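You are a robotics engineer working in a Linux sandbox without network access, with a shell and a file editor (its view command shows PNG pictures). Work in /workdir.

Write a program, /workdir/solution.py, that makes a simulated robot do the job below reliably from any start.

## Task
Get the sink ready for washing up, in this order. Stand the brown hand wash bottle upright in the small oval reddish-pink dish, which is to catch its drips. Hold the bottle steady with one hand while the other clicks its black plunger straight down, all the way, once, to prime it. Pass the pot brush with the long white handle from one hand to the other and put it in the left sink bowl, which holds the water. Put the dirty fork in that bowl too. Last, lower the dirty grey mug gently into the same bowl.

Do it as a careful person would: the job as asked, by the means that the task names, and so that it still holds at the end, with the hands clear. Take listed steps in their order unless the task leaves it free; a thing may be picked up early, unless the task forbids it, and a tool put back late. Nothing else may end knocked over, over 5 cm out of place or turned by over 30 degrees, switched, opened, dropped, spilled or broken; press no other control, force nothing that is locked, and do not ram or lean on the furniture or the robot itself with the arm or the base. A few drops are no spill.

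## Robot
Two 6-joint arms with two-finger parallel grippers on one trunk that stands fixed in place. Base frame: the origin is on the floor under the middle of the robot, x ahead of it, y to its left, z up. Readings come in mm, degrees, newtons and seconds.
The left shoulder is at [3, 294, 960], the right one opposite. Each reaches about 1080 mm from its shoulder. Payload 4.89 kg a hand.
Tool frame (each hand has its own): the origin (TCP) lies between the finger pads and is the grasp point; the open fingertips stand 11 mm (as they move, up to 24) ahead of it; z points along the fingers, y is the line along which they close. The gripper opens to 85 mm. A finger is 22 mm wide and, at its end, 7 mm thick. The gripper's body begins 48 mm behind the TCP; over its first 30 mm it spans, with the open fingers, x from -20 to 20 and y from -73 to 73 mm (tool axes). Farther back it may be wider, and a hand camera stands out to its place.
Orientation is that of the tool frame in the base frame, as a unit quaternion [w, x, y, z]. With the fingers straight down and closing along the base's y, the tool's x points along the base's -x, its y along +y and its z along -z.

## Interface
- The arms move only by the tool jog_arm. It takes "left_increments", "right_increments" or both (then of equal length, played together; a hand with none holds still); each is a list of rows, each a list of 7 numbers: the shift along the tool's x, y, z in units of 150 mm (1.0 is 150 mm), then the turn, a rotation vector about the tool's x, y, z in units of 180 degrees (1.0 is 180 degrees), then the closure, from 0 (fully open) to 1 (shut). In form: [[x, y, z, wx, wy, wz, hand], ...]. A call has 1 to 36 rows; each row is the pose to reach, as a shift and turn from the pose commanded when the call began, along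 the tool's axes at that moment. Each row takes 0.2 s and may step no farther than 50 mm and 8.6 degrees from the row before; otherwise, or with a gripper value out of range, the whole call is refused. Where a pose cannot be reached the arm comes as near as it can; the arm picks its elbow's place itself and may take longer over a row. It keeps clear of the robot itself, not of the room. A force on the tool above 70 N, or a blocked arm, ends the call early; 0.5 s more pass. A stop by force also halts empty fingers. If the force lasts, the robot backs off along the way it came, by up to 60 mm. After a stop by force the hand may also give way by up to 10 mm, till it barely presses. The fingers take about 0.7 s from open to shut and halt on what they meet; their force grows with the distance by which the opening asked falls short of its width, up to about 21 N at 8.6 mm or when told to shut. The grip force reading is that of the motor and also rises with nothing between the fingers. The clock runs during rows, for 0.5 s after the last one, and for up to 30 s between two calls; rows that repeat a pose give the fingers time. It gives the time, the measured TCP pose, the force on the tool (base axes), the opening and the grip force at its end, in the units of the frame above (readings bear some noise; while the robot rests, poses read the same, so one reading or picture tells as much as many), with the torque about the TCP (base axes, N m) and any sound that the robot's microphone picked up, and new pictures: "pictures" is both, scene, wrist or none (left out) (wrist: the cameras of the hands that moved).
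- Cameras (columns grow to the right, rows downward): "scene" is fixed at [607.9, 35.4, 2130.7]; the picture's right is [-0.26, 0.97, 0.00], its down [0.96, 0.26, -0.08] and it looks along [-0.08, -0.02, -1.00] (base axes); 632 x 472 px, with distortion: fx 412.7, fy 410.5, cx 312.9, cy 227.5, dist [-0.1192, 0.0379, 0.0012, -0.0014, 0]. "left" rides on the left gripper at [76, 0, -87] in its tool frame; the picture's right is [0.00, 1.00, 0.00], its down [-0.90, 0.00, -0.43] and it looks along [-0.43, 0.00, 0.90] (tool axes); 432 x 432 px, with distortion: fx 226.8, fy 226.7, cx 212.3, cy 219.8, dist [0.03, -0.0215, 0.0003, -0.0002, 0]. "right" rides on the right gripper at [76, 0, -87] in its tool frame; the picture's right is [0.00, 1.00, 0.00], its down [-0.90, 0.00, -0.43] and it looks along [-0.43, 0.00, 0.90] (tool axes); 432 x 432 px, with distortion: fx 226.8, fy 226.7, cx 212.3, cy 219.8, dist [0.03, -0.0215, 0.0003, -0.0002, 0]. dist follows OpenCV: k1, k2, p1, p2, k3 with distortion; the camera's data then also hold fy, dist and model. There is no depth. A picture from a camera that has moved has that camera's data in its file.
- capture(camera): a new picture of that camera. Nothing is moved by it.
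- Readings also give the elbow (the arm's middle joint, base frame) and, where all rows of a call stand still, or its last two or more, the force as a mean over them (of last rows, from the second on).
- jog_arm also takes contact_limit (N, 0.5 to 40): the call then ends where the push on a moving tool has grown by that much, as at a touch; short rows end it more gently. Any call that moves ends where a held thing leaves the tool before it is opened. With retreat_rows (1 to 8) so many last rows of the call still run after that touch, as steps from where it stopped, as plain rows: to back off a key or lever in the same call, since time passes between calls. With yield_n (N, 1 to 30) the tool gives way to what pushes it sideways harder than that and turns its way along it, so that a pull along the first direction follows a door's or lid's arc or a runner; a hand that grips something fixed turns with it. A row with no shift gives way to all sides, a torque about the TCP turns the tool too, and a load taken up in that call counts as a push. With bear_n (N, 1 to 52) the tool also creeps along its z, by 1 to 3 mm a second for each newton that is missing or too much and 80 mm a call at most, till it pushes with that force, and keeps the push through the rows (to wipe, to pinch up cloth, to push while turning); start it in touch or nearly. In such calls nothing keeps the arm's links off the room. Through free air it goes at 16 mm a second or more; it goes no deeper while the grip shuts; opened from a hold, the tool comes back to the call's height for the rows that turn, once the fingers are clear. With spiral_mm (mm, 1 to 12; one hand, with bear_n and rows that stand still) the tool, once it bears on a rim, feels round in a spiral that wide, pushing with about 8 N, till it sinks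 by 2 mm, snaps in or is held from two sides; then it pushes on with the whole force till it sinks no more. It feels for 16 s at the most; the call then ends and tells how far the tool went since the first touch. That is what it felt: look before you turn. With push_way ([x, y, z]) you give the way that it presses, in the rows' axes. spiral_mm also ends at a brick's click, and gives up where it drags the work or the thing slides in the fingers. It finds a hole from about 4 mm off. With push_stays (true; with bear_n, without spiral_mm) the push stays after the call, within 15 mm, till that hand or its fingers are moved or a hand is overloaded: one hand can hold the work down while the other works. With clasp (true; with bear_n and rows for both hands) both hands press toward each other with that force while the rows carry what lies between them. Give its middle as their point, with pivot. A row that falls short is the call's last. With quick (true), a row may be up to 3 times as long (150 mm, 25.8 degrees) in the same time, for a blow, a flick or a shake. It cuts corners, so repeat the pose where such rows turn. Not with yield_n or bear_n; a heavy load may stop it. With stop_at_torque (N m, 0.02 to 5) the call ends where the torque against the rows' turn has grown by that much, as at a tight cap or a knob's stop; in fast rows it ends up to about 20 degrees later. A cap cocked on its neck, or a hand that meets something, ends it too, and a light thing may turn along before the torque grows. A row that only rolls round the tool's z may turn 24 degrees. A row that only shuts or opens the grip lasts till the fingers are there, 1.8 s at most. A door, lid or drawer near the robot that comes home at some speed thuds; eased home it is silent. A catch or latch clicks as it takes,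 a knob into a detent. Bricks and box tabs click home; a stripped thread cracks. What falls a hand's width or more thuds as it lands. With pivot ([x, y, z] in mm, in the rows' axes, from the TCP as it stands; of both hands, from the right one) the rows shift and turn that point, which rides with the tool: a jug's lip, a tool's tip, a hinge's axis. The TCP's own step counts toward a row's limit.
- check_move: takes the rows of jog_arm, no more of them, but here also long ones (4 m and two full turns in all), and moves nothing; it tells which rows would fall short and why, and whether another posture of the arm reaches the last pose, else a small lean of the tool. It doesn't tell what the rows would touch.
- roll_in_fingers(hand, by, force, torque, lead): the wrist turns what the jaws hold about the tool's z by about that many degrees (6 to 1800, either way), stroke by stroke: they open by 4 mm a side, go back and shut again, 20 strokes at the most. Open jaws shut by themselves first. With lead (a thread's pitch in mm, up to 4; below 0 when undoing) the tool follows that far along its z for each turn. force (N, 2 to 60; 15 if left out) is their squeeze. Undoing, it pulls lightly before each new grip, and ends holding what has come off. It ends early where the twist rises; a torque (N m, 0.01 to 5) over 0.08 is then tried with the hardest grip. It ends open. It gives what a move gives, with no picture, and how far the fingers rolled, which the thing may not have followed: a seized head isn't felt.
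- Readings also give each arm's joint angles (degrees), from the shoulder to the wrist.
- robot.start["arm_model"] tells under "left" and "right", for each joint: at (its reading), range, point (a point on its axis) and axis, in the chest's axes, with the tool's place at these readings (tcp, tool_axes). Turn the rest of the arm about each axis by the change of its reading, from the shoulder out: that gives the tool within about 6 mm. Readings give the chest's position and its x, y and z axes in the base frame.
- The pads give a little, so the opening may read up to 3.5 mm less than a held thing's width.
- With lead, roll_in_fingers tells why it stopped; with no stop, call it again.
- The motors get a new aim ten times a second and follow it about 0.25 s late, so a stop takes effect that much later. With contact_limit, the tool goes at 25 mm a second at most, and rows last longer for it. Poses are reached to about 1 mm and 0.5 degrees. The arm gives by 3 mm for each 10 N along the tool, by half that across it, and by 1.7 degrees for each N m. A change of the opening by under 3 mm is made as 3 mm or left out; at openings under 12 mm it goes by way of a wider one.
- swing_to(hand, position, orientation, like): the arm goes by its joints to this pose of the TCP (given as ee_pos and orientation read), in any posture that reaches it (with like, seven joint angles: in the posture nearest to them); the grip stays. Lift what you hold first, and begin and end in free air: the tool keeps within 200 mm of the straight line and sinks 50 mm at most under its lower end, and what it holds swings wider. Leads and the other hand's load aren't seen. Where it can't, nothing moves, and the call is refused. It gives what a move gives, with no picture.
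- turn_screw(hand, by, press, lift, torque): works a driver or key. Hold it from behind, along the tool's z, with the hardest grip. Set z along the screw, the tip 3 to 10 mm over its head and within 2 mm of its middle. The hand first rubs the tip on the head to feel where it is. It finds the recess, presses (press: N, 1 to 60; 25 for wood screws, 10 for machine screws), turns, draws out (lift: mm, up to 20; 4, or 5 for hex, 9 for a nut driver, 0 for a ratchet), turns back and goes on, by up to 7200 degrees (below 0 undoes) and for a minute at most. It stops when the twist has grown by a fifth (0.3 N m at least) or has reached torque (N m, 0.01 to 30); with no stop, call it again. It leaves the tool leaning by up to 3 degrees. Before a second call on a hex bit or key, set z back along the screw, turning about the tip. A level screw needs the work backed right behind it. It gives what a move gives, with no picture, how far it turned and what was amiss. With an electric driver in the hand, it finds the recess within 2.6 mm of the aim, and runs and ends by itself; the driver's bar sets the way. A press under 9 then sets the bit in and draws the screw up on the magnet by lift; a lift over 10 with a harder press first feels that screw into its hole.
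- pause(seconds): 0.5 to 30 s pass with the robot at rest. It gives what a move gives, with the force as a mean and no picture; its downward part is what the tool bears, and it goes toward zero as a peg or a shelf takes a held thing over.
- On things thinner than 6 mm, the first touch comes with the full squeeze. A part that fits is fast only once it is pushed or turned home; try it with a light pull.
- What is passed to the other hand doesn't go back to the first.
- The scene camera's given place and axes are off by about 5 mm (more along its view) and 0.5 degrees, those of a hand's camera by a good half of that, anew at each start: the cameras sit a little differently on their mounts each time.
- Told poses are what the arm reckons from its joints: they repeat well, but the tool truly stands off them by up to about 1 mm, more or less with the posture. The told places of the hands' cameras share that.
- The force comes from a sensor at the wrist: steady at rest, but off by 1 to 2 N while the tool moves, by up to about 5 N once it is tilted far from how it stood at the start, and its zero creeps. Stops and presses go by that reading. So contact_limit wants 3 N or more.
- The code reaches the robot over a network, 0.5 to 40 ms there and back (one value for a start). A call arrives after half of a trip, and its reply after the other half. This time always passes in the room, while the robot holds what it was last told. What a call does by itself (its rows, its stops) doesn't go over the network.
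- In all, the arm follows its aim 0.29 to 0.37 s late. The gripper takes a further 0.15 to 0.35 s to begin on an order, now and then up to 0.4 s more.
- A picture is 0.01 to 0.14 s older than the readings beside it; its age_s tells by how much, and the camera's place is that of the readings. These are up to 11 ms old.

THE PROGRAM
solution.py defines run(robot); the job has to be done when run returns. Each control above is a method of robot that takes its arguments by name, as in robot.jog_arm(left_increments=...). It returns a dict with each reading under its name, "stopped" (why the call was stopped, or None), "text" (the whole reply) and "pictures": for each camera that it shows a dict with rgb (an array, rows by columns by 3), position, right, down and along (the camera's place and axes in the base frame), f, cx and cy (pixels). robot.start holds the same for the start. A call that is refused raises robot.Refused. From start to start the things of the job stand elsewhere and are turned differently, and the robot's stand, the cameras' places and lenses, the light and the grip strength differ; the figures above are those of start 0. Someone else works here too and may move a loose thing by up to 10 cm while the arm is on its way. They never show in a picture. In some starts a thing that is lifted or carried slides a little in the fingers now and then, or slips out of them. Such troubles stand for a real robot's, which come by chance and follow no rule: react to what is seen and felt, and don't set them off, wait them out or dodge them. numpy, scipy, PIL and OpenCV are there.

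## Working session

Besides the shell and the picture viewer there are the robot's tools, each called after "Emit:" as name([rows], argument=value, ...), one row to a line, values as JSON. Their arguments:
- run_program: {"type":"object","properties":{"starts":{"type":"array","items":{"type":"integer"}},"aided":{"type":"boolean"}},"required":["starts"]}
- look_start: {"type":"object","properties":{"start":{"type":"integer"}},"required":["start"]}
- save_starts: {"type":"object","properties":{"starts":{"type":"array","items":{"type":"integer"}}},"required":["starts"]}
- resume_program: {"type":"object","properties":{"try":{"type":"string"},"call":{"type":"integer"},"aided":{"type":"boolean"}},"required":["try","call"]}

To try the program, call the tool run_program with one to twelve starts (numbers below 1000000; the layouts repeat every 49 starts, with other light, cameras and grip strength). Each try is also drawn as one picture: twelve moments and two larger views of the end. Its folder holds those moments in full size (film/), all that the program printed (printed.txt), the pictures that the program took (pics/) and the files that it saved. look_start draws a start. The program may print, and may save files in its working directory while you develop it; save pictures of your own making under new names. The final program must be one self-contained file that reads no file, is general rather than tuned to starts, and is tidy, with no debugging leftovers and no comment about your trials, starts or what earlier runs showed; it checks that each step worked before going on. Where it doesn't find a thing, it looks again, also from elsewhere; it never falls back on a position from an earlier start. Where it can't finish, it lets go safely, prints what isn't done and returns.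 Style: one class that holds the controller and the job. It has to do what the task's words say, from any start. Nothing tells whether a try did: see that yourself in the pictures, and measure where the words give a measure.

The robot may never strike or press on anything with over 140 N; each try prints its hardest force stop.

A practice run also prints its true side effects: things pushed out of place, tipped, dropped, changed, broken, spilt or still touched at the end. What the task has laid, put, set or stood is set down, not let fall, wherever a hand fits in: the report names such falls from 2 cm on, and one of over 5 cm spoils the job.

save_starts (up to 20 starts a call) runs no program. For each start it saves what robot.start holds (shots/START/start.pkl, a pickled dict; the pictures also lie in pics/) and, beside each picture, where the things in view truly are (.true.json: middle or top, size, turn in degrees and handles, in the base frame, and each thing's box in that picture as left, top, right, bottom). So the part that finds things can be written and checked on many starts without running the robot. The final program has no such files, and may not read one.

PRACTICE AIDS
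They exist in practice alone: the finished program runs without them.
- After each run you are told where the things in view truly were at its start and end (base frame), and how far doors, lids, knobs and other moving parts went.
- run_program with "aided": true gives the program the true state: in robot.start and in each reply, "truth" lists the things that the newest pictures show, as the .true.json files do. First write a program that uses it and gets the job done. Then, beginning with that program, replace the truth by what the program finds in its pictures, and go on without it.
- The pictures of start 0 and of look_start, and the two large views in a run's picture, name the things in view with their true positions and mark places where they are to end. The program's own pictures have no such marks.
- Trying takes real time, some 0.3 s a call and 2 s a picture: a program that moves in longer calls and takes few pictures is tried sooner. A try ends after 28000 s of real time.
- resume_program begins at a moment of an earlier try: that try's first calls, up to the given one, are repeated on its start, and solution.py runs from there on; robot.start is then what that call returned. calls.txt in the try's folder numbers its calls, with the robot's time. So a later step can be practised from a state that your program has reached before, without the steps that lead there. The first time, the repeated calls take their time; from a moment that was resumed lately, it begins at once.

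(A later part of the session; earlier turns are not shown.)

```bash
cd /workdir && sed -n 1,400p src/3_job.py
```

```text
# ------------------------------------------------------------------ the job

TRIES = 8
STANDOFF, HOVER = 85.0, 45.0
SAG = 30.0  # more room under the bottle, which can slide a long way down in the fingers before they lose it
FINGERS = slice(22, 54)  # among the spheres round an arm, its gripper and its load
FROM_ABOVE, FROM_THE_SIDE = (90, 75, 60), (35, 50, 20)  # dips of a camera's view, the best first
SURE_MATCH, FAIR_MATCH = 5.0, 2.0
LOOK_FIRST = {"mug": (-200, 610), "dish": (-250, 350), "bottle": (240, 170), "fork": (-270, -250), "brush": (-12, -420)}
GRIP_OPENING = {"bottle": 44.0, "brush": 40.0, "fork": 36.0, "mug": 32.0}
HELD_WIDTH = {"bottle": (19.0, 30.0), "brush": (4.0, 24.0), "fork": (1.5, 16.0), "mug": (1.5, 12.0)}


def grips(name):
    """Tool poses in the frame of a thing that take hold of it, and how awkward each is."""
    if name == "bottle":
        return collar_grips(COLLAR - 1, (0, 4, 8))
    if name == "mug":
        round_rim, lean, side = grid(np.arange(60, 301, 15), (-20, 0, 20), (-90, 90))
        return (turn("z", round_rim) @ shift(MUG_WALL, 0, MUG_HEIGHT - 17) @ pointing(side, 90 + lean),
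                np.abs(lean) / 15)
    if name == "fork":
        along, side, roll, lean = grid((2, -18, -38, -58), (0, 180), (-12, 0, 12), (-24, -12, 0, 12, 24))
        rise = 0.6 + 0.35 * np.abs(roll) + 0.12 * np.abs(lean)  # keeps the lowest corner of the fingers off the ground
        return (shift(0, 0, rise) @ handle_grips(along, side, roll, lean, fingertip(8)),
                (2 - along) / 10 + np.abs(roll) / 3 + np.abs(lean) / 6)
    along, side, roll, lean = grid((-50, -4, 24), (0, 180), (-32, -16, -8, 0, 8, 16, 32), (-24, -8, 0, 8, 16, 32))
    return (handle_grips(along, side, roll, lean, 12),
            np.abs(along + 4) / 8 + (180 - side) / 45 + (roll / 20) ** 2 + (lean / 24) ** 2)


def collar_grips(height, aheads):
    """Grips from the side that have the bottle's collar so far ahead of the TCP, and how awkward each is."""
    heading, dip, roll, ahead = grid(np.arange(0, 360, 7.5), (4, 12, 20), (0, 180), aheads)
    return shift(0, 0, height) @ pointing(heading, dip, roll) @ shift(0, 0, -ahead), roll / 360 + ahead / 5


def steadying_grips():
    """Grips that leave the nozzle room to go down: low, shallow, and best not with the hand rising under it."""
    holds, awkward = collar_grips(COLLAR - 6, 10)
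    _, facing_nozzle, upward = holds[:, :3, 2].T
    return holds, awkward - 16 * upward * (facing_nozzle > 0.4)


def handle_grips(along, side, roll, lean, ahead):
    """Grips from above on a handle that lies along x, `ahead` of the TCP, rolled round it and leaning along it."""
    return shift(along, 0, 0) @ turn("x", roll) @ turn("y", lean) @ pointing(side, 90) @ shift(0, 0, -ahead)


class SinkJob:
    """The controller of both arms and the steps of the job."""

    def __init__(self, robot):
        self.robot = robot
        self.reading = robot.start
        self.random = np.random.default_rng(0)
        self.opening = dict.fromkeys(HANDS, OPEN)  # as last asked for
        self.load = dict.fromkeys(HANDS)           # name of the held thing and its pose in the tool frame
        self.things = {}                           # poses of the things that lie or stand somewhere
        self.booked = {}                           # poses that are kept free for things yet to come
        self.unseen = []                           # boxes to keep out of until they have been looked into
        self.mount = {}                            # how far each hand's camera sits off its told place
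        self.rest = {}
        self.sink = np.eye(4)
        self.taker = None                          # the hand that the brush has been passed to
        self.failures = 0                          # of the step in hand

    # ---- readings

    def pose(self, hand):
        pose = shift(*self.reading[hand + "_ee_pos"])
        pose[:3, :3] = Rotation.from_quat(np.roll(self.reading[hand + "_orientation"], -1)).as_matrix()
        return pose

    def joints(self, hand):
        return np.delete(self.reading[hand + "_joint angles"], 2)

    def width(self, hand):
        return self.reading[hand + "_width"]

    def force(self, hand):
        return np.array(self.reading[hand + "_contact_force"], float)

    def in_sink_frame(self, points):
        return apply(np.linalg.inv(self.sink), points)

    # ---- clearance and the choice of poses

    def riders(self, opening, load):
        """Spheres round a gripper and what it holds, in the tool frame."""
        spheres = gripper_spheres(opening)
        return np.vstack([spheres, carried(load[1], BULK[load[0]])]) if load else spheres

    def bulk(self, hand, tool=None, opening=None):
        """Spheres round an arm, where it stands or with the tool at the given pose."""
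        tool, links = arm_frames(hand, self.joints(hand) if tool is None else arm_joints(hand, tool))
        riders = self.riders(self.width(hand), self.load[hand]) if opening is None else gripper_spheres(opening)
        return np.concatenate([links, carried(tool, riders)], -2)

    def gaps(self, hand, joints, opening, load=None, spare=(), partner=None):
        """Room round each sphere of an arm, its gripper and its load; things named in `spare` do not count."""
        tool, links = arm_frames(hand, joints)
        body = np.concatenate([links[..., 2:, :], carried(tool, self.riders(opening, load))], -2)
        points, local = body[..., :3], self.in_sink_frame(body[..., :3])
        shy = {"brush": (0, 0, 0, 14)} if self.taker == OTHER[hand] else {}  # the first hand must not touch it again
        others = [carried(pose, BULK[name] + shy.get(name, 0)) for name, pose in self.things.items()
                  if name not in spare]
        room = np.min([kitchen_distance(local), box_distance(local, self.unseen), box_distance(points, STAND),
                       sphere_distance(points, self.bulk(OTHER[hand]) if partner is None else partner)], 0)
        if others:
            room = np.minimum(room, sphere_distance(points, np.vstack(others)))
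        own = links[..., :16, :] + np.outer(np.arange(16) == 15, (0, 0, 0, 20))  # the forearm thickens at its end
        room[..., 19:] = np.minimum(room[..., 19:], sphere_distance(points[..., 19:, :], own))
        return room - body[..., 3]

    def strain(self, hand, tools, opening, load=None, spare=(), partner=None, resting=False):
        """A cost for tool poses that grows near obstacles and joint limits; infinite where they cannot be taken."""
        joints = arm_joints(hand, tools)
        slack = posture_slack(joints, opening)
        cost = np.full(slack.shape, np.inf)
        able = slack > 1
        if able.any():
            gaps = self.gaps(hand, joints[able], opening, load, spare, partner)
            gaps[:, FINGERS] += 2 * min(self.failures, 4)  # they feel their way, and the room may have been misjudged
            if resting:
                gaps[:, -len(BULK[load[0]]):] += 12
            crowding = np.exp(-np.maximum(gaps, -20) / 12)
            total = 8 * crowding[:, :FINGERS.start].max(1) + 3 * length(crowding[:, FINGERS.start:])
            cost[able] = np.where(gaps.min(1) > -2.5, total + 4 * np.exp(-slack[able] / 8), np.inf)
        return cost

    def rest_bulk(self, hand):
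        return self.bulk(hand, self.rest[hand], OPEN)

    def whim(self, shape):
        """Costs drawn by chance, so that a choice that has failed is not made again and again."""
        return self.random.uniform(0, min(self.failures, 4), shape)

    def effort(self, hand, tools):
        """A small cost for the way to these poses."""
        way = length((arm_joints(hand, tools) - self.joints(hand)) * JOINT_LEVER)
        return way / 1500 + self.whim(way.shape)

    # ---- motion

    def play(self, hand, poses, **options):
        """Run the tool through the poses, one a row. Tells whether nothing stopped it."""
        base = self.pose(hand)
        for part in np.array_split(poses, (len(poses) + 35) // 36):
            steps = np.linalg.inv(base) @ part
            rows = np.c_[place_of(steps) / 150, Rotation.from_matrix(steps[:, :3, :3]).as_rotvec() / np.pi,
                         np.full(len(part), 1 - self.opening[hand] / OPEN)]
            self.reading = self.robot.jog_arm(**{hand + "_increments": rows.tolist()}, **options)
            if self.reading["stopped"] or apart(self.pose(hand), part[-1])[0] > 25:
                return False
            base = part[-1]
        return True

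    def follow(self, hand, way, pace, **options):
        """Go along a fine chain of poses, at most `pace` mm a row."""
        return self.play(hand, paced(way, pace, arm_joints(hand, way)), **options)

    def line(self, hand, goal, pace=20.0, **options):
        """Go straight to a pose."""
        return self.follow(hand, blend(self.pose(hand), goal, [0, 1]), pace, **options)

    def feel(self, hand, goal, limit=4.0, pace=4.0):
        """Go slowly toward a pose and stop at a touch. Tells whether it got there untouched."""
        return self.line(hand, goal, pace, contact_limit=limit)

    def set_fingers(self, hand, opening):
        if opening != self.opening[hand]:
            self.opening[hand] = opening
            self.play(hand, self.pose(hand)[None].repeat(2, 0))

    def route(self, hand, goal, margin):
        """A fine chain of tool poses on a clear way to the goal, or None.

        An empty hand is led by its joints. A loaded one is led through space, so that it turns about the
        vertical and its load stays over the counter.
        """
        start, load = self.pose(hand), self.load[hand]
        hangs = [load, ("bottle", load[1] @ shift(0, 0, -SAG))] if load and load[0] == "bottle" else [load]
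        if load:
            change = goal[:3, :3] @ start[:3, :3].T
            twist = np.degrees(np.arctan2(change[1, 0] - change[0, 1], change[0, 0] + change[1, 1]))
            tilted = turn("z", -twist) @ goal
            wound = (arm_joints(hand, goal) - self.joints(hand)) @ [-1, 0, 0, 0, 0, 1] * SIDE[hand]
            twist += 360 * np.round((wound - twist) / 360) * (abs(start[2, 2]) > 0.8)
            scale = np.array([1, 1, 1, 3.5, 3.5 * apart(start, tilted)[1] + 1])
            ends = np.array([np.r_[place_of(start), 0, 0], np.r_[place_of(goal), twist, 1]]) * scale
            spread = np.array([110, 110, 110, 130, 0])

            def posture(states):
                x, y, z, yaw, share = (states / scale).T
                tools = turn("z", yaw) @ blend(start, tilted, share)
                tools[:, :3, 3] = np.c_[x, y, z]
                return arm_joints(hand, tools)
        else:
            ends = np.array([arm_joints(hand, start), arm_joints(hand, goal)]) * JOINT_LEVER
            spread = np.array([170, 170, 170, 120, 90, 40])

            def posture(states):
                return states / JOINT_LEVER

        def room(joints):
            gaps = np.hstack([self.gaps(hand, joints, self.width(hand), hang) for hang in hangs])
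            inland = np.full(len(joints), 999.0)
            if load:
                middle = apply(arm_frames(hand, joints)[0] @ load[1], np.array([MIDDLE[load[0]]]))
                inland = self.in_sink_frame(middle)[:, 0, 0] - COUNTER_EDGE - 30
            return np.c_[gaps, inland, 5 * posture_slack(joints, self.width(hand))]

        at_ends = room(posture(ends)) - 1

        def clear(states):
            near_ends = at_ends + 0.15 * np.maximum(length(states[:, None] - ends) - 10, 0)[..., None]
            return np.all(room(posture(states)) >= np.minimum(margin, near_ends.min(1)), 1)

        def draw(count):
            between = ends[0] + self.random.uniform(-0.1, 1.1) * (ends[1] - ends[0])
            return between + self.random.normal(0, spread) * min(0.6 + count / 60, 2.5)

        way = connect(ends[0], ends[1], clear, draw)
        if way is None:
            return None
        states = np.vstack([np.linspace(a, b, int(length(b - a) / 6) + 2)[1:] for a, b in zip(way, way[1:])])
        return np.concatenate([[start], arm_frames(hand, posture(states))[0]])

    def travel(self, hand, goal):
        """Go to a pose round all obstacles. Tells whether it got there, with its load if it has one."""
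        def arrived():
            distance, angle = apart(self.pose(hand), goal)
            return distance < 12 and angle < 3

        for margin in (30, 20, 12, 12):
            way = None if arrived() else self.route(hand, goal, margin)
            if way is None:
                continue
            self.play(hand, np.concatenate([paced(way, 28 if self.load[hand] else 44, arm_joints(hand, way)), [goal]]))
            if self.load[hand] and not self.holds(hand):
                return False
            if self.reading["stopped"]:
                behind = way[:np.argmin(np.add(*apart(way, self.pose(hand)))) + 1][:-16:-1]
                self.follow(hand, np.concatenate([[self.pose(hand)], behind]), 15)
                return False
        return arrived()

    def park(self, hand):
        if not any(self.travel(hand, self.rest[hand]) for _ in range(3)):
            raise RuntimeError(f"the {hand} arm found no way back to its side")

    def back_off(self, hand, distance=STANDOFF):
        """Draw the hand back along its fingers."""
        self.line(hand, self.pose(hand) @ shift(0, 0, -distance), 12)

    def holds(self, hand):
        """Whether the fingers are shut on a load; one that has slipped out is struck off."""
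        if self.load[hand] and self.width(hand) < 1:
            name, in_tool = self.load[hand]
            self.things[name], self.load[hand] = self.pose(hand) @ in_tool, None
            print(f"The {name} has slipped from the {hand} hand.")
        return self.load[hand] is not None

    def pinch(self, hand, name, pose):
        """Shut the fingers on a thing, and open them again unless it is as wide as it should be."""
        self.set_fingers(hand, 0.0)
        low, high = HELD_WIDTH[name]
        if low <= self.width(hand) <= high:
            self.load[hand] = name, np.linalg.inv(self.pose(hand)) @ pose
            self.things.pop(name, None)
        else:
            self.set_fingers(hand, GRIP_OPENING[name])
        return self.holds(hand)

    # ---- looking

    def view(self, camera, screens=()):
        """A new picture, ready for matching; the arms and the given spheres hide what lies behind them."""
        picture = dict(self.robot.capture(camera=camera)["pictures"][camera])
        if camera in HANDS:
            picture["position"] = picture["position"] + self.pose(camera)[:3, :3] @ self.mount[camera]
        return prepare(picture, np.vstack([*(self.bulk(hand, opening=self.width(hand)) for hand in HANDS), *screens]))

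    def look_at(self, hand, point, dips=FROM_ABOVE, along=(0, 0, 0), partner=None):
        """Bring a hand's camera to face a point with nothing in between, best `along` a line if one is given.

        Tells whether that could be done.
        """
        heading, dip, roll, distance = grid(np.arange(0, 360, 20), dips, (0, 180), (300, 375))
        camera = shift(*point) @ pointing(heading, dip, roll) @ shift(0, 0, -distance) @ turn("z", 90)
        tools = camera @ turn("x", -12) @ np.linalg.inv(CAMERA_MOUNT)
        sight = np.linspace(point, place_of(camera), 9, axis=1)[:, 2:]
        free = np.minimum(kitchen_distance(self.in_sink_frame(sight)),
                          sphere_distance(sight, self.bulk(OTHER[hand], opening=self.width(OTHER[hand]))))
        cost = self.strain(hand, tools, self.width(hand), partner=partner) + self.effort(hand, tools) + distance / 150
        cost += np.abs(dip - dips[0]) / 30 + 4 * np.exp(-np.maximum(free.min(1), -20) / 20)
        cost -= 8 * np.abs(camera[:, :3, 2] @ along)
        return any(self.travel(hand, tools[i]) for i in np.argsort(cost)[:3] if np.isfinite(cost[i]))

    def last_place(self, name):
        """The x, y and heading in the sink frame at which a thing was last seen, or None."""
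        return flat(np.linalg.inv(self.sink) @ self.things[name]) if name in self.things else None

    def spot(self, name, hand, around=None):
        """Seek a thing in a new picture, near its last place or widely round another. Tells whether it is there."""
        poses = {load[0]: self.pose(holder) @ load[1] for holder, load in self.load.items() if load} | self.things
        hiding = [carried(poses["bottle"], BULK["bottle"])] if name == "dish" and "bottle" in poses else []
        last = self.last_place(name)
        middle, reach = (last, 120) if around is None else (around, 220)
        pose, match = locate(name, [self.view(hand, hiding)], self.sink, middle, reach, self.random, last,
                             self.last_place("dish"))
        stayed = pose is not None and last is not None and apart(pose, self.things[name])[0] < 12
        if match < (FAIR_MATCH if stayed else SURE_MATCH):
            return False
        if stayed and around is None and name in ("bottle", "mug"):  # from close by, their heading hardly shows
            pose[:3, :3] = self.things[name][:3, :3]
        self.things[name] = pose
        return True

    def watch(self, hand, point, ahead=()):
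        """Let the other hand's camera face a hand's load from the side, clear of the tool poses that lie ahead."""
        sweep = np.vstack([self.bulk(hand, tool) for tool in (self.pose(hand), *ahead)])
        self.look_at(OTHER[hand], point, FROM_THE_SIDE, self.pose(hand)[:3, 1], sweep)

    def spot_load(self, hand):
        """Look with both hands' cameras how a load now sits in the fingers. Gives its pose."""
        name, in_tool = self.load[hand]
        seen, match = locate_held(name, [self.view(camera) for camera in HANDS], self.pose(hand), in_tool, self.random)
        if match > SURE_MATCH:
            self.load[hand] = name, seen
        return self.pose(hand) @ self.load[hand][1]

    def search_for(self, name):
        """Look where a thing was last seen, then ever farther from there. Gives the hand that sees it, or None."""
        first = self.last_place(name)[:2] if name in self.things else np.array(LOOK_FIRST[name], float)
        places = np.transpose(grid((-250, -10, 230), np.arange(-650, 1100, 240)))
        places = places[np.isfinite(surface_height(*places.T))]
        for x, y in [first, *places[np.argsort(length(places - first))]]:
            height = np.nan_to_num(surface_height(x, y), nan=COUNTER) + MIDDLE[name][2]
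            point = place_of(self.sink @ shift(x, y, height))
            for hand in HANDS if point[1] > 0 else HANDS[::-1]:
                self.park(OTHER[hand])
                dips = FROM_THE_SIDE if name == "bottle" and height > COUNTER else FROM_ABOVE
                if self.look_at(hand, point, dips) and self.spot(name, hand, (x, y)):
                    return hand
        self.things.pop(name, None)
        return None

    def find(self, name):
        hand = self.search_for(name)
        if hand is None:
            raise RuntimeError(f"the {name} is nowhere to be seen")
        return hand

    def find_sink(self):
        for _ in range(3):
            views = [self.view(camera) for camera in (*HANDS, "scene")]
            self.sink, match = locate_sink(views, self.random)
            if match > 30:
                closer, match = locate_sink(views[:2], self.random, self.sink)
                self.sink = closer if match > 15 else self.sink
                return
            for hand in HANDS:
                self.line(hand, shift(-20, 70 * SIDE[hand], 30) @ self.pose(hand))
        raise RuntimeError("the sink is nowhere to be seen")

    def check_cameras(self):
        for hand in HANDS:
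            picture = self.robot.start["pictures"][hand]
            offset, match = mount_error(picture, self.pose(hand), self.width(hand), self.random)
            self.mount[hand] = offset * (match > SURE_MATCH)

    def survey(self):
        """Find the sink, a resting pose for each arm at its own side, and the things of the job."""
        self.check_cameras()
        self.find_sink()
        for hand in HANDS:
            x, y, z = grid((250, 330), (480, 560, 640), (1280, 1380))
            tools = shift(x, SIDE[hand] * y, z) @ pointing(0, 90)
            self.rest[hand] = tools[np.argmin(self.strain(hand, tools, OPEN) + (640 - y) / 400 + z / 1000)]
        self.unseen = [(COUNTER_EDGE + 15, WALL, -900, 1330, COUNTER, COUNTER + MUG_HEIGHT)]
        for name in ("mug", "dish", "bottle", "fork"):
            self.search_for(name)
        self.unseen = []

    # ---- taking hold and setting down

    def berths(self, name, aside=False):
        """Poses in which a thing may be set down, at its goal or aside on the counter, and how poor each is."""
        if aside:
            x, y, yaw = grid(np.arange(-260, 200, 50), np.arange(-600, 1100, 60), np.arange(0, 360, 30))
            poses = lying(name, np.c_[x, y, yaw])
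            body = carried(poses, BULK[name])
            x, y = body[..., 0], body[..., 1]
            firm = np.isfinite(surface_height(x, y)) & (x > COUNTER_EDGE + 30) & (basin_inset(body) < -35)
            cost = np.where(firm.all(1), np.abs((self.sink @ poses)[:, 1, 3]) / 60, np.inf)
        elif name == "bottle":
```

```bash
cd /workdir && sed -n 400,773p src/3_job.py
```

```text
        elif name == "bottle":
            twist = np.arange(0, 360, 7.5)
            return (self.things["dish"] @ shift(0, 0, DISH_FLOOR) @ turn("z", twist),
                    (np.abs(wrap(twist, 180)) / 25) ** 1.5)
        else:
            steps = np.arange(-110, 111, 22)
            x, y, yaw, slant = grid(steps, steps, np.arange(0, 360, 15), (0, 10, 20, 29) if name == "brush" else 0)
            afloat = np.maximum(WATER - 4, BOWL_FLOOR + 22 + 90 * np.sin(np.radians(slant)))
            poses = shift(x, y, afloat if name == "brush" else BOWL_FLOOR) @ turn("z", yaw) @ turn("y", slant)
            x, y, _, radius = carried(poses, BULK[name]).T
            inside = np.min(np.minimum(130 - np.abs(x), 145 - np.abs(y)) - radius, 0)
            cost = 2 * np.exp(-inside / 14) + slant / 5
        poses, cost = poses[cost < 18], cost[cost < 18]
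        taken = [carried(np.linalg.inv(self.sink) @ pose, BULK[other])
                 for other, pose in [*self.things.items(), *self.booked.items()] if other != name]
        taken = np.vstack(taken + [DRAIN] * (name != "brush")) * (1, 1, 0, 1)
        body = carried(poses, BULK[name])
        room = np.min(sphere_distance(body[..., :3] * (1, 1, 0), taken) - body[..., 3], 1)
        return self.sink @ poses, cost + 4 * np.exp(-np.maximum(room, -30) / 14)

    def berth_strain(self, hand, load, tools, partner=None):
        """The strain of coming down to these tool poses with a load, and of drawing back without it."""
        opening, spare = GRIP_OPENING[load[0]], self.spared(load[0])
        total = self.strain(hand, tools, opening, load, spare, partner, resting=True)
        able = np.isfinite(total)
        for clear in (shift(0, 0, HOVER) @ tools[able], tools[able] @ shift(0, 0, -STANDOFF)):
            total[able] += self.strain(hand, clear, opening, None, spare, partner) / 2
        return total

    def best_berth(self, hand, load, berths, shunned=()):
        """The tool pose that best sets a load down in one of the berths, unlike the shunned ones, and its cost."""
        tools, partner = berths[0] @ np.linalg.inv(load[1]), self.rest_bulk(OTHER[hand])
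        cost = berths[1] + self.effort(hand, tools)
        for distance, angle in (apart(tools, tool) for tool in shunned):
            cost = cost + 4 * (distance < 50) + 8 * (angle < 25)
        best, total = cheapest(cost, lambda part: self.berth_strain(hand, load, tools[part], partner), 150)
        return (None, total) if best is None else (tools[best], total)

    @staticmethod
    def spared(name):
        """The things that are no obstacle while this one is handled."""
        return ("bottle", "dish") if name == "bottle" else (name,)

    def berth_cost(self, name, aside=False):
        """A function of a hand and its grip that tells how well the thing could then be set down."""
        berths = self.berths(name, aside)
        return lambda hand, hold: self.best_berth(hand, (name, np.linalg.inv(hold)), berths)[1]

    def best_grip(self, name, hands, onward, among=None):
        """The hand and the grip that suit both the thing's place and the `onward` cost of what follows."""
        holds, awkward = among or grips(name)
        tools, spare = self.things[name] @ holds, self.spared(name)
        costs, choices = [], []
        for hand in hands:
            cost = awkward + self.effort(hand, tools)
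            for back, weight in ((0, 1.0), (STANDOFF / 2, 0.5), (STANDOFF, 0.5)):
                cost += weight * self.strain(hand, tools @ shift(0, 0, -back), GRIP_OPENING[name], None, spare,
                                             self.rest_bulk(OTHER[hand]))
            shortlist = np.argsort(cost)[:30]
            costs += list(cost[shortlist])
            choices += [(hand, hold) for hold in holds[shortlist]]
        best, _ = cheapest(np.array(costs), lambda part: onward(*choices[part[0]]))
        return (None, None) if best is None else choices[best]

    def grasp(self, name, hand, hold):
        """Shut a hand on a thing, looking again on the last stretch. Tells whether it holds it."""
        if hand is None:
            print(f"No hand can get at the {name} where it seems to be.")
            return False
        planned = self.things[name]

        def still_there():
            return self.spot(name, hand) and max(np.divide(apart(planned, self.things[name]), (18, 12))) < 1

        self.park(OTHER[hand])
        self.set_fingers(hand, GRIP_OPENING[name])
        if not self.travel(hand, planned @ hold @ shift(0, 0, -STANDOFF)):
            return False
        for back in (0.45 * STANDOFF, 0.0):
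            if not still_there():
                break
            untouched = self.feel(hand, self.things[name] @ hold @ shift(0, 0, -back), limit=6)
        else:
            if still_there() and apart(self.pose(hand), self.things[name] @ hold)[0] < 9:
                if not untouched:
                    self.back_off(hand, 1.5)
                if self.pinch(hand, name, self.things[name]):
                    return True
        self.back_off(hand, STANDOFF + place_of(np.linalg.inv(planned @ hold) @ self.pose(hand))[2])
        return False

    def lift(self, name, hand, hold):
        """Take hold of a thing and lift it. Tells whether it came along."""
        if self.grasp(name, hand, hold):
            self.line(hand, shift(0, 0, 14) @ self.pose(hand), 5)
            if self.holds(hand):
                self.back_off(hand, 50)
        return self.holds(hand)

    def put_down(self, hand, aside=False):
        """Carry the load to a berth and let go of it there. Tells whether it did; if not, the load has slipped out.

        A load that comes to rest too high may stand on something, and is taken to another berth. If it rests
        just as high there, it has slid down in the fingers.
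        """
        name, shunned, leeway = self.load[hand][0], [], 9.0
        hover, into_dish = HOVER + SAG * (name == "bottle"), name == "bottle" and not aside
        while self.holds(hand):
            self.park(OTHER[hand])
            goal, _ = self.best_berth(hand, self.load[hand], self.berths(name, aside), shunned)
            if goal is None or len(shunned) == TRIES:
                raise RuntimeError(f"there is no place within reach for the {name}")
            shunned.append(goal)
            if not self.travel(hand, shift(0, 0, hover) @ goal):
                continue
            aim = self.guide_bottle(hand, goal) if into_dish else goal
            if aim is not None and self.lower(hand, aim):
                height = place_of(self.pose(hand) - aim)[2]
                if self.bottle_sits(hand) if into_dish else height < leeway:
                    self.release(hand)
                    return True
                leeway = height + 4
            self.line(hand, shift(0, 0, max(hover - place_of(self.pose(hand) - goal)[2], 15)) @ self.pose(hand), 8)
        return False

    def guide_bottle(self, hand, goal):
        """Bring the bottle upright close over the dish, with both in view. Gives the tool pose that sets it down.

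        Gives None where the dish has been moved or the bottle sits so that this takes a new plan.
        """
        berth = goal @ self.load[hand][1]
        self.watch(hand, place_of(berth) + [0, 0, 70], (goal, goal @ shift(0, 0, -STANDOFF)))
        for height in (HOVER - 10, 20):
            if not self.holds(hand):
                return None
            self.spot_load(hand)
            self.spot("dish", OTHER[hand])
            offset = place_of(self.things["dish"] - berth) * (1, 1, 0)
            goal = shift(*offset) @ berth @ np.linalg.inv(self.load[hand][1])
            if length(offset) > 20 or np.isinf(self.berth_strain(hand, self.load[hand], goal[None])[0]):
                return None
            self.line(hand, shift(0, 0, height) @ goal, 5)
        return goal

    def bottle_sits(self, hand):
        """Whether the held bottle is seen to stand upright on the floor of the dish."""
        bottle = self.spot_load(hand)
        self.spot("dish", OTHER[hand])
        offset = place_of(bottle - self.things["dish"] @ shift(0, 0, DISH_FLOOR))
        return length(offset[:2]) < 15 and offset[2] < 9 and bottle[2, 2] > np.cos(np.radians(6))

    def lower(self, hand, goal):
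        """Lower the load toward its berth till it comes to rest. Tells whether it is still held."""
        afloat = self.load[hand][0] == "brush" and place_of(goal)[2] < COUNTER
        for _ in range(2):
            self.feel(hand, shift(0, 0, 0 if afloat else -12) @ goal, pace=3)
            if not self.holds(hand) or place_of(self.pose(hand) - goal)[2] < 4:
                break
        return self.holds(hand)

    def release(self, hand):
        name, in_tool = self.load[hand]
        self.things[name], self.load[hand] = self.pose(hand) @ in_tool, None
        self.set_fingers(hand, GRIP_OPENING[name])
        self.back_off(hand)

    def move(self, name, aside=False):
        """Find a thing, take it to its berth and set it down. Tells whether that went well."""
        self.find(name)
        hand, hold = self.best_grip(name, HANDS, self.berth_cost(name, aside))
        return self.lift(name, hand, hold) and self.put_down(hand, aside)

    # ---- the steps

    def bottle_in_dish(self):
        if not self.spot("dish", self.find("bottle")):
            self.find("dish")
        return length(place_of(self.things["bottle"] - self.things["dish"])[:2]) < 18

    def stand_bottle(self):
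        self.find("dish")
        return self.move("bottle") and self.bottle_in_dish()

    def keep_bottle_standing(self):
        return self.bottle_in_dish() or self.stand_bottle()

    def presses(self, holder, hold, bottle):
        """Tool poses of the other hand with its shut fingertips on the plunger, and their cost."""
        heading, dip = grid(np.arange(0, 360, 15), (90, 80, 70))
        top = place_of(bottle @ shift(0, 0, PUMP_TOP + 11 * np.cos(np.radians(dip))))  # aslant, an edge touches first
        tools = shift(*top.T) @ pointing(heading, dip) @ shift(0, 0, -fingertip(0))
        partner = self.bulk(holder, bottle @ hold, 26.0)
        strain = sum(self.strain(OTHER[holder], shift(0, 0, rise) @ tools, 0.0, None, ("bottle",), partner)
                     for rise in (-PUMP_STROKE, 50))
        return tools, strain + (90 - dip) / 5

    def press(self, holder):
        """Push the plunger of the held bottle down with the other hand. Tells whether it went all the way."""
        presser, in_tool = OTHER[holder], self.load[holder][1]
        tools, cost = self.presses(holder, np.linalg.inv(in_tool), self.pose(holder) @ in_tool)
        touch = tools[np.argmin(cost + self.effort(presser, tools))]
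        self.set_fingers(presser, 0.0)
        if not self.travel(presser, shift(0, 0, 50) @ touch):
            return False
        self.line(presser, shift(0, 0, 3) @ touch, 6)
        idle, downward = self.force(presser), -self.pose(presser)[2, :3]
        self.play(presser, self.pose(presser)[None].repeat(30, 0), bear_n=26, push_way=downward.tolist())
        depth, push = place_of(touch - self.pose(presser))[2], (self.force(presser) - idle)[2]
        self.line(presser, shift(0, 0, 50) @ touch, 8)
        return -3 < depth - PUMP_STROKE < 8 and push > 18

    def prime_pump(self):
        if not self.keep_bottle_standing():
            return False
        bottle = self.things["bottle"]
        holder, hold = self.best_grip("bottle", HANDS, lambda hand, hold: self.presses(hand, hold, bottle)[1].min(),
                                      steadying_grips())
        if not self.grasp("bottle", holder, hold):
            return False
        try:
            pressed = self.press(holder)
            self.park(OTHER[holder])
        finally:
            self.release(holder)
        return pressed

    def tail_grips(self, taker):
        """The grips with which a hand may take the brush over by its tail, and their cost up to its berth."""
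        roll, lean = grid((-15, 0, 15), (-10, -22, -34, -46, -58))
        holds, onward = handle_grips(-78, 0, roll, lean, 5), self.berth_cost("brush")
        return holds, np.abs(roll) / 30 + np.abs(lean) / 40 + [onward(taker, hold) for hold in holds]

    def taking_strain(self, giver, tool, brush, holds):
        """The strain of each of the other hand's grips on a brush that a hand holds out."""
        partner = np.vstack([self.bulk(giver, tool, 15.0), carried(brush, BULK["brush"][-2:])])
        return sum(self.strain(OTHER[giver], brush @ holds @ shift(0, 0, -back), GRIP_OPENING["brush"], None,
                               ("brush",), partner) for back in (0, STANDOFF))

    def best_meeting(self, giver, in_tool, holds, onward):
        """The tool pose in which a hand best holds the brush out to the other one, and its cost."""
        middle = np.clip(self.in_sink_frame(np.zeros((1, 3)))[0, 1], -60, 400)
        x, y, z, yaw = grid((-190, -110), np.arange(middle + 90, min(middle - 100, 0), -90), (1000, 1110),
                            np.arange(0, 360, 20))
        brushes = self.sink @ shift(x, y, z) @ turn("z", yaw)
        tools = brushes @ np.linalg.inv(in_tool)
        cost = self.strain(giver, tools, 15.0, ("brush", in_tool), ("brush",), self.rest_bulk(OTHER[giver]))
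        drawn_back = arm_joints(giver, tools @ shift(0, 0, -STANDOFF))
        cost[posture_slack(drawn_back, GRIP_OPENING["brush"]) < 1] = np.inf
        cost += length(np.c_[x + 110, y, z - 1000]) / 80 + self.whim(len(cost))  # best low over the bowl, as it drips

        def taking(part):
            return np.min(onward - onward.min() + self.taking_strain(giver, tools[part[0]], brushes[part[0]], holds))

        best, total = cheapest(cost + onward.min(), taking)
        return (None, total) if best is None else (tools[best], total)

    def pass_brush(self, giver):
        """Hand the brush over in the air. Tells whether the other hand has it.

        If not, it has slipped out, or it sat so badly in the fingers that it has been laid down for a new grip.
        """
        taker = OTHER[giver]
        self.set_fingers(taker, GRIP_OPENING["brush"])
        takes = self.tail_grips(taker)
        for _ in range(2):
            self.park(taker)
            meeting, _ = self.best_meeting(giver, self.load[giver][1], *takes)
            if meeting is not None and self.travel(giver, meeting) and self.take_over(giver, *takes):
                self.taker, self.load[giver] = taker, None
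                self.set_fingers(giver, GRIP_OPENING["brush"])
                self.back_off(giver)
                self.park(giver)
                return self.holds(taker)
            if not self.holds(giver):
                return False
        self.put_down(giver, aside=True)
        return False

    def take_over(self, giver, holds, onward):
        """Let the other hand look how the brush is held out, and shut on its tail. Tells whether it has a hold."""
        taker = OTHER[giver]
        self.watch(giver, place_of(self.pose(giver)))
        if not self.holds(giver):
            return False
        brush = self.spot_load(giver)
        cost = onward + self.taking_strain(giver, self.pose(giver), brush, holds)
        tool = brush @ holds[np.argmin(cost)]
        if np.isinf(cost.min()) or not self.travel(taker, tool @ shift(0, 0, -STANDOFF)):
            return False
        self.feel(taker, tool, limit=6)
        if apart(self.pose(taker), tool)[0] < 8 and self.pinch(taker, "brush", brush):
            return True
        self.line(taker, tool @ shift(0, 0, -STANDOFF), 12)
        return False

    def book_mug_berth(self):
        """Keep the best place for the mug free of the brush and the fork."""
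        if "mug" in self.things:
            hand, hold = self.best_grip("mug", HANDS, self.berth_cost("mug"))
            if hand:
                in_tool = np.linalg.inv(hold)
                self.booked["mug"] = self.best_berth(hand, ("mug", in_tool), self.berths("mug"))[0] @ in_tool

    def move_brush(self):
        if self.taker:  # it slipped out after the pass, and must not go back to the first hand
            return self.put_in_bowl("brush", [self.taker])
        self.book_mug_berth()
        self.find("brush")
        takes = {hand: self.tail_grips(OTHER[hand]) for hand in HANDS}
        giver, hold = self.best_grip("brush", HANDS,
                                     lambda hand, hold: self.best_meeting(hand, np.linalg.inv(hold), *takes[hand])[1])
        if giver is None:  # only the hand that must take it over gets at it: that one first lays it out for the other
            self.move("brush", aside=True)
            return False
        return (self.lift("brush", giver, hold) and self.pass_brush(giver) and self.put_down(self.taker)
                and self.settled("brush", self.taker))

    def put_in_bowl(self, name, hands=HANDS):
        """Set a thing down in the left bowl. One that has slipped into it is taken up again and set down."""
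        finder = self.find(name)
        slipped_in = self.in_bowl(name) and self.settled(name, finder)
        hand, hold = self.best_grip(name, hands, self.berth_cost(name))
        if hand is None and slipped_in:
            print(f"The {name} has slipped into the left bowl, and no hand can get at it to set it down anew.")
            return True
        return self.lift(name, hand, hold) and self.put_down(hand) and self.settled(name, hand)

    def in_bowl(self, name):
        return name in self.things and bowl_inset(self.last_place(name), "left") > 0

    def settled(self, name, hand):
        """Look into the left bowl to see how its contents have settled. Tells whether the thing is among them."""
        if self.look_at(hand, place_of(self.sink) + [0, 0, WATER]):
            for thing in filter(self.in_bowl, ("brush", "fork", "mug")):
                self.spot(thing, hand)
        return self.in_bowl(name)

    def let_go(self):
        """Set down whatever is still held, on the counter or else on what lies below it."""
        for hand in HANDS:
            with contextlib.suppress(RuntimeError):
                if self.load[hand]:
                    self.put_down(hand, aside=True)
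            if self.load[hand]:
                self.feel(hand, shift(0, 0, BOWL_FLOOR - place_of(self.pose(hand))[2]) @ self.pose(hand))
                self.release(hand)

    def run(self):
        steps = [("stand the bottle in the dish", self.stand_bottle),
                 ("prime the pump", self.prime_pump),
                 ("pass the brush into the left bowl", self.move_brush),
                 ("put the fork into the left bowl", lambda: self.put_in_bowl("fork")),
                 ("lower the mug into the left bowl", lambda: self.put_in_bowl("mug")),
                 ("see that the bottle still stands in the dish", self.keep_bottle_standing)]
        try:
            self.survey()
            while steps:
                if steps[0][1]():
                    print("Done:", steps.pop(0)[0])
                    self.failures = 0
                elif self.failures < TRIES:
                    self.failures += 1
                else:
                    raise RuntimeError("try after try has failed")
            for hand in HANDS:
                self.park(hand)
        except (RuntimeError, self.robot.Refused) as trouble:
            print(f"Stopped: {trouble}.")
            print("Not done:", "; ".join(words for words, _ in steps) or "clearing the hands away")
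            self.let_go()


def run(robot):
    SinkJob(robot).run()
```

```bash
cd /workdir && cat ed.py build.sh dev.py scen7.py scen6.py; cat hb.py | head -60; ls runs | tail -30
```

```text
def sub(f,a,b):
    f={'1':'src/1_head.py','2':'src/2_vision.py','3':'src/3_job.py'}.get(f,f)
    s=open(f).read(); assert s.count(a)==1,(f,a,s.count(a)); open(f,'w').write(s.replace(a,b))
#!/bin/sh
cd /workdir
cat src/1_head.py src/2_vision.py src/3_job.py > solution.py
[ "$1" = dev ] && cat dev.py >> solution.py
python3 -c "import ast;ast.parse(open('solution.py').read())" && wc -l solution.py


# ======================= DEV OVERLAY =======================
import pickle as _pk, time as _tm, json as _js, sys as _sys
np.set_printoptions(precision=1, suppress=True, linewidth=200)
_LOG=[]; _print=print
def print(*a,**k):
    t=' '.join(str(x) for x in a); _LOG.append(t)
    if MOCK: _print(t)
    else:
        open('log.txt','a').write(t+'\n')
        if t.startswith(('Stopped','Not done','calls','SUM')): _print(t[:260])
_NAMES={'bottle':'hand wash bottle','dish':'trinket dish','brush':'pot brush','fork':'dirty fork','mug':'dirty mug'}
def _things(rep):
    t=rep.get('truth')
    if t is None: return {}
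    return {x['name']:x for x in (t['things'] if isinstance(t,dict) else t)}
def true_pose(name,t):
    P=shift(t['centre'][0],t['centre'][1],t['foot_top_z'][0])@turn('z',t['yaw'])
    if name=='mug': P=P@shift(-19,0,0)
    if name=='brush': P=P@shift(0,-6,0); P[2,3]=t['centre'][2]-6
    return P
def tilt_of(pose): return np.degrees(np.arccos(np.clip(pose[..., 2, 2], -1, 1)))
def _p(P): return f"{place_of(P)} yaw {heading_of(P):.0f} tilt {tilt_of(P):.0f}"
class Spy:
    def __init__(s,r): s.r=r; s.start=r.start; s.Refused=r.Refused; s.n=0; s.truth=_things(r.start); s.job=None; s.t0=_tm.time()
    def __getattr__(s,k):
        f=getattr(s.r,k)
        def g(**kw):
            rep=f(**kw); s.n+=1
            s.fresh=_things(rep); s.truth.update(s.fresh)
            if k=='capture': s.pic=rep['pictures'][kw['camera']]
            if k=='jog_arm':
                for h in HANDS:
                    if h+'_increments' in kw:
                        rows=kw[h+'_increments']; o={a:b for a,b in kw.items() if 'incr' not in a}
                        fr=_sys._getframe(1); st=[]
                        while fr and len(st)<5 and fr.f_code.co_name!='run': st.append(fr.f_code.co_name); fr=fr.f_back
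                        snd=[x for x in rep['text'].split('\n') if 'sound' in x.lower() or 'heard' in x.lower()]
                        print(f"#{s.n} t{rep['t']:.1f} {h[0].upper()} {'<'.join(st[1:])} n{len(rows)} {o or ''} p{np.array(rep[h+'_ee_pos'])} F{np.array(rep[h+'_contact_force'])} M{np.round(rep[h+'_moment'],2).tolist()} w{rep[h+'_width']} g{rep[h+'_grip_force']} {rep['stopped'] or ''} {snd or ''}")
            return rep
        return g
class DevJob(SinkJob):
    def play(self,hand,poses,**o):
        ok=super().play(hand,poses,**o)
        d,a=apart(self.pose(hand),poses[-1])
        if ok and (d>3 or a>1.5): print(f'   off by {d:.1f} mm {a:.1f} deg q',self.joints(hand),'want',arm_joints(hand,poses[-1]))
        if not ok and 'contact_limit' not in o: 
            print('SUM !!! NOT OK',self.robot.n,hand,round(d),round(a),self.reading['stopped']); print(self.reading['text'])
            if not MOCK: _pk.dump((hand,poses,self.pose(hand)),open(f'notok_{self.robot.n}.pkl','wb'))
        return ok
    def route(self,hand,goal,margin):
        t=_tm.process_time(); w=super().route(hand,goal,margin); t=_tm.process_time()-t
        if w is None or t>4: print(f'   route {hand} margin {margin} {"FAILED" if w is None else "ok"} {t:.1f}s')
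        return w
    def best_grip(self,name,hands,onward,*a):
        t=_tm.process_time(); h,hold=super().best_grip(name,hands,onward,*a)
        if h:
            T=self.things[name]@hold; g=self.gaps(h,arm_joints(h,T),GRIP_OPENING[name],None,(name,'dish'),self.rest_bulk(OTHER[h])); print(f'   {"book" if _sys._getframe(1).f_code.co_name=="book_mug_berth" else "grip"} {name} {h} gaps {g[:22].min():.0f} {g[22:30].min():.0f} {g[30:].min():.0f} ahead {place_of(np.linalg.inv(hold)@shift(0,0,171))[2]:.0f} z{T[:3,2]*100} x{T[:3,0]*100} q{arm_joints(h,T)} {_tm.process_time()-t:.1f}s')
        return h,hold
    def best_berth(self,hand,load,berths,shunned=()):
        T,c=super().best_berth(hand,load,berths,shunned)
        if _sys._getframe(1).f_code.co_name=='put_down' and np.isfinite(c):
            B=np.linalg.inv(self.sink)@T@load[1]; q=arm_joints(hand,T); g=self.gaps(hand,q,GRIP_OPENING[load[0]],None,('dish',))
            rel=wrap(heading_of(T@load[1])-heading_of(self.things['dish']),180) if load[0]=='bottle' else heading_of(B)
            b=carried(T@load[1],BULK[load[0]]); o=np.vstack([carried(P,BULK[n]) for n,P in self.things.items()])*(1,1,0,1); sep=np.min(sphere_distance(b[:,:3]*(1,1,0),o)-b[:,3])
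            print(('SUM again' if shunned else '')+f'   berth {load[0]} {hand} K{place_of(B).round()} yaw {rel:.0f} tilt {tilt_of(B):.0f} cost {c:.1f} sep {sep:.0f} armgap {g[:22].min():.0f} q{q.round()}')
        return T,c
    def label(self,tag,name,cam,pic,extra=None):
        if MOCK: return
        _pk.dump(dict(pic=pic,truth=self.robot.fresh,all=dict(self.robot.truth),sink=self.sink,cam=cam,name=name,things=dict(self.things),load=dict(self.load),mount=dict(self.mount),
                      tools={h:self.pose(h) for h in HANDS},width={h:self.width(h) for h in HANDS},extra=extra),open(f'lab_{self.robot.n:03d}_{tag}_{name}_{cam}.pkl','wb'))
    def find_sink(self):
        super().find_sink(); b=self.robot.truth.get('left sink bowl')
        print('   sink',flat(self.sink),b and b['top'],'mount',self.mount)
    def spot(self,name,hand,around=None):
        before=self.things.get(name); keep=dict(self.things); t0=_tm.process_time(); r=super().spot(name,hand,around); now=self.things; self.things=keep
        self.label('spot' if around is None else 'find',name,hand,self.robot.pic,(_FOUND[0],_FOUND[1],around)); self.things=now
        t=self.robot.fresh.get(_NAMES[name]); P=_FOUND[0]; msg=f'#{self.robot.n} spot {name} {hand} {"ok" if r else "NO"} match {_FOUND[1]:.1f} {_tm.process_time()-t0:.1f}s'
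        if P is not None: msg+=f' K{flat(np.linalg.inv(self.sink)@P)}'
        big=not r
        if r and before is not None:
            d,a=apart(before,self.things[name]); msg+=f' moved {d:.1f} {a:.0f}'; big=d>15 and bowl_inset(self.last_place(name),'left')<0
        if t and P is not None:
            E=np.linalg.inv(true_pose(name,t))@P; msg+=f' err {place_of(E)} {heading_of(E):.0f} tilt {t["tilt"]}'; big|=r and length(place_of(E)[:2])>12
        print(('SUM ' if big else '')+msg)
        return r
    def holds(self,hand):
        name=self.load[hand] and self.load[hand][0]; r=super().holds(hand)
        if name and not r: print('SUM lost',name,'call',self.robot.n,'w',self.width(hand),'at',_p(np.linalg.inv(self.sink)@self.things[name]))
        return r
    true_in={}
    def spot_load(self,hand):
        if MOCK: return super().spot_load(hand)
        name,B=self.load[hand]; pics=[]; cap=self.robot
        def view(c):
            v=SinkJob.view(self,c); p=dict(self.robot.pic); p['position']=p['position']+self.pose(c)[:3,:3]@self.mount[c]; pics.append(p); return v
        self.view=view; P=super().spot_load(hand); del self.view
        t=self.robot.fresh.get(_NAMES[name]) or self.robot.truth.get(_NAMES[name]); tool=self.pose(hand)
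        scr=np.vstack([self.bulk(h,opening=self.width(h)) for h in HANDS])
        _pk.dump(dict(pics=pics,screens=scr,tool=tool,true=self.true_in.get(name,B),believed=B,found=self.load[hand][1],t=t,pump=self.robot.truth.get('black hand wash pump'),hand=hand,name=name,width=self.width(hand),sink=self.sink,things=dict(self.things),tools={h:self.pose(h) for h in HANDS}),open(f'hd_{self.robot.n:03d}.pkl','wb'))
        m=np.array([[0,0,93.]] if name=='bottle' else [[-3,8,6.]])
        side=np.degrees(np.arccos(abs(np.array(pics[HANDS.index(OTHER[hand])]['along'])@tool[:3,1])))
        print(f'#{self.robot.n} HELD {name} change {apart(B,self.load[hand][1])[0]:.0f} mm {apart(B,self.load[hand][1])[1]:.0f} deg tilt {tilt_of(P):.0f} off-side {side:.0f}',t and f"centre err {apply(P,m)[0]-t['centre']} true tilt {t['tilt']}")
        return P
    def bottle_sits(self,hand):
        r=super().bottle_sits(hand); P=self.pose(hand)@self.load[hand][1]
        print(('' if r else 'SUM')+f"   sits {r} {place_of(P-self.things['dish'])} tilt {tilt_of(P):.1f}"); return r
    def take_over(self,giver,*a):
        r=super().take_over(giver,*a); print(('' if r else 'SUM')+f'   take {r} w {self.width(OTHER[giver])}'); return r
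    def lower(self,hand,goal,*a):
        r=super().lower(hand,goal,*a); print(('' if r else 'SUM')+f'   lowered {r} {place_of(self.pose(hand)-goal)}'); return r
    def prime_pump(self):
        r=super().prime_pump()
        if not r: print('SUM prime failed',self.robot.n)
        return r
_FOUND=[None,0]; _locate=locate
def locate(*a,**k):
    _FOUND[:]=_locate(*a,**k); return tuple(_FOUND)
MOCK=False
def run(robot):
    job=DevJob(Spy(robot)); job.run()
    print('calls',job.robot.n,'t',job.reading['t'],'real',round(_tm.time()-job.robot.t0),'cpu',round(_tm.process_time()))

# ======================= SCENARIO: stop after the pump =======================
class PumpJob(DevJob):
    def play(self,hand,poses,**o):
        if 'bear_n' not in o: return super().play(hand,poses,**o)
        H=OTHER[hand]; m0=np.array(self.reading[H+'_moment']); f0=self.force(H); touch=_sys._getframe(1).f_locals['touch']; idle=self.force(hand)
        ok=super().play(hand,poses,**o); rd=self.reading
        tr={}
        for c in HANDS: self.robot.capture(camera=c); tr.update(self.robot.fresh)
        b=tr['hand wash bottle']; p=tr['black hand wash pump']; T=self.pose(H); z=T[:3,2]
        B=true_pose('bottle',b); ahead=(np.array(b['centre'])-place_of(T))[:2]@z[:2]/length(z[:2])
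        zc=place_of(T)[2]+ahead*z[2]/length(z[:2])-914
        phi=np.degrees(np.arccos(np.clip(B[:2,1]@z[:2]/length(z[:2]),-1,1))); E=self.pose(H)@self.load[H][1]
        print(f"SUM PRESS now {p['now']} depth {place_of(touch-self.pose(hand))[2]:.1f} push {(self.force(hand)-idle)[2]:.0f} pdip {np.degrees(np.arcsin(-touch[2,2])):.0f} off {length((self.pose(hand)@shift(0,0,22))[:2,3]-p['handles'][0][:2]):.1f} | holder {H} dip {np.degrees(np.arcsin(-z[2])):.0f} phi {phi:.0f} yawerr {wrap(heading_of(E)-b['yaw'],360):.0f} ahead {ahead:.1f} zc {zc:.1f} w {self.width(H)} dM {length(np.array(rd[H+'_moment'])-m0):.2f} F0 {f0} tilt {b['tilt']}")
        return ok
    def move_brush(self): raise SystemExit
def run(robot):
    j=PumpJob(Spy(robot))
    try: j.run()
    except SystemExit: pass


# ======================= SWUNG THINGS (dev only) =======================
class SwingJob(DevJob):
    def lift(self,name,hand,hold):
        ok=super().lift(name,hand,hold); R=self.R
        if ok and name=='bottle' and name not in self.true_in:
            true=self.true_in[name]=self.load[hand][1]
            self.wrong=np.linalg.inv(shift(0,0,R.uniform(-8,8))@turn('y',R.uniform(-14,14))@turn('z',R.uniform(-7,7))@turn('x',R.uniform(-12,12)))@true@shift(0,0,R.uniform(0,30))
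            self.line(hand,shift(0,0,25)@self.pose(hand)); self.load[hand]=name,self.wrong
        if ok and name=='brush' and name not in self.true_in:
            giver,taker=hand,OTHER[hand]; B=self.true_in[name]=self.load[hand][1]; takes=self.tail_grips(taker); self.set_fingers(taker,40.); total=0
            for k in range(R.integers(1,4)):
                true=self.true_in[name]; self.park(taker); self.failures=k
                self.load[giver]=name,true
                G=self.best_meeting(giver,B,*takes)[0]
                if G is not None and k==0 and self.travel(giver,G):
                    self.watch(giver,place_of(self.pose(giver))); self.load[giver]=name,B; self.spot_load(giver); self.load[giver]=name,true
                self.park(taker); self.failures=0
                G=self.best_meeting(giver,true,*takes)[0]
                if G is None or not self.travel(giver,G): break
                brush=G@true; tool=brush@takes[0][np.argmin(takes[1]+self.taking_strain(giver,G,brush,takes[0]))]
                if not self.travel(taker,tool@shift(0,0,-STANDOFF)): break
                self.feel(taker,tool,limit=6)
                if not self.pinch(taker,name,brush): self.back_off(taker); break
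                G=self.pose(giver); a=R.uniform(9,13); total+=a; M=G@turn('y',-np.sign(B[0,0])*a)@np.linalg.inv(G)
                T=self.pose(taker); M=shift(*(M@G@true)[:3,0]*R.uniform(-5,4))@M
                self.set_fingers(giver,self.width(giver)+5); self.line(taker,M@T,3); self.set_fingers(giver,0.)
                self.true_in[name]=np.linalg.inv(self.pose(giver))@self.pose(taker)@self.load[taker][1]
                self.load[taker]=None; self.set_fingers(taker,40.); self.back_off(taker)
                if not self.holds(giver): return False
            self.load[giver]=name,B; print('RES swung by',round(total))
        return ok
    def run(self):
        self.R=np.random.default_rng(int(self.robot.start['pictures']['left']['rgb'].sum())); self.true_in={}
        self.survey()
        for step in (self.stand_bottle,self.move_brush):
            self.failures=0
            while not step() and self.failures<4: self.failures+=1
            print('RES',step.__name__,self.failures)
        for h in HANDS: self.park(h)
def print(*a,**k):
    t=' '.join(str(x) for x in a); open('log.txt','a').write(t+'\n')
    if t.startswith(('RES','The','SUM')): _print(t[:200])
def run(robot):
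    job=SwingJob(Spy(robot)); job.run()
import os; os.environ['OMP_NUM_THREADS']=os.environ['OPENBLAS_NUM_THREADS']='1'
import sys,time
from hd import *
from multiprocessing import Pool
cv2.setNumThreads(1)
VAR={'old':((20,3,15,20,8,30),np.arange(-9,10,3)),'l3':((20,2,15,20,3,30),(-3,0,3)),'l2':((20,1.5,15,20,2,30),(-2,0,2)),'l1.5':((20,1.5,15,20,1.5,30),(-2,0,2))}
def fit(views,tool,in_tool,random,play,leans):
    def moved(states):
        x, y, z, swing, lean, spin = states.T
        return turn("y", swing) @ turn("z", lean) @ turn("x", spin) @ shift(x, y, z) @ in_tool
    def score(states, blur):
        return agreement(HELD_OUTLINES['bottle'], tool @ moved(states), views, blur, HELD_DEMAND) - length(states / play)
    states = grid(np.arange(-40, 41, 5), 0, np.arange(-15, 16, 5), np.arange(-48, 49, 4), leans, 0)
    s, v = search(score, np.transpose(states), (5, 2, 5, 4, leans[1]-leans[0], 8), 3.0, random)
    return moved(s[None])[0], v
def one(f):
    d=load(f); t=d['t']; p=d.get('pump'); ax=-np.array(p['axis']); ax/=length(ax); foot=np.array(t['centre'])-93.5*ax
    out={}
    for k,(play,leans) in VAR.items():
        r=[]
        for seed in range(3):
            rng=np.random.default_rng(seed); B=d['believed']
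            if seed: # as if it had slid and swung since
                up=B[:3,2]; B=turn('y',rng.uniform(-12,12))@shift(*(up*rng.uniform(0,28)))@B
            I,v=fit(d['V'],d['tool'],B,rng,play,leans); P=d['tool']@I
            r.append((length((place_of(P)-foot)[:2]),(place_of(P)-foot)[2],np.degrees(np.arccos(min(P[:3,2]@ax,1))),v))
        out[k]=r
    return d['f'],out
if __name__=='__main__':
    F=[f for r in sys.argv[1:] for f in files('bottle',r)]
    R=Pool(2).map(one,F)
    for k in VAR:
        A=np.array([o[k] for _,o in R]); print(k,'foot err med/p95/max',np.percentile(A[...,0],[50,95,100]),'z',np.percentile(A[...,1],[0,50,100]),'ang',np.percentile(A[...,2],[50,95,100]),'min match',A[...,3].min().round(1),'bad',[R[i][0] for i in np.flatnonzero((A[...,0]>9).any(1))])
046_start212
046_start242
047_start151
048_start152
048_start153
048_start154
048_start155
048_start156
048_start158
048_start159
048_start160
048_start161
048_start162
048_start164
048_start165
049_start159
050_start162
051_start159
052_start0
052_start1
052_start10
052_start143
052_start146
052_start151
052_start155
052_start158
052_start159
052_start16
052_start162
052_start46
```

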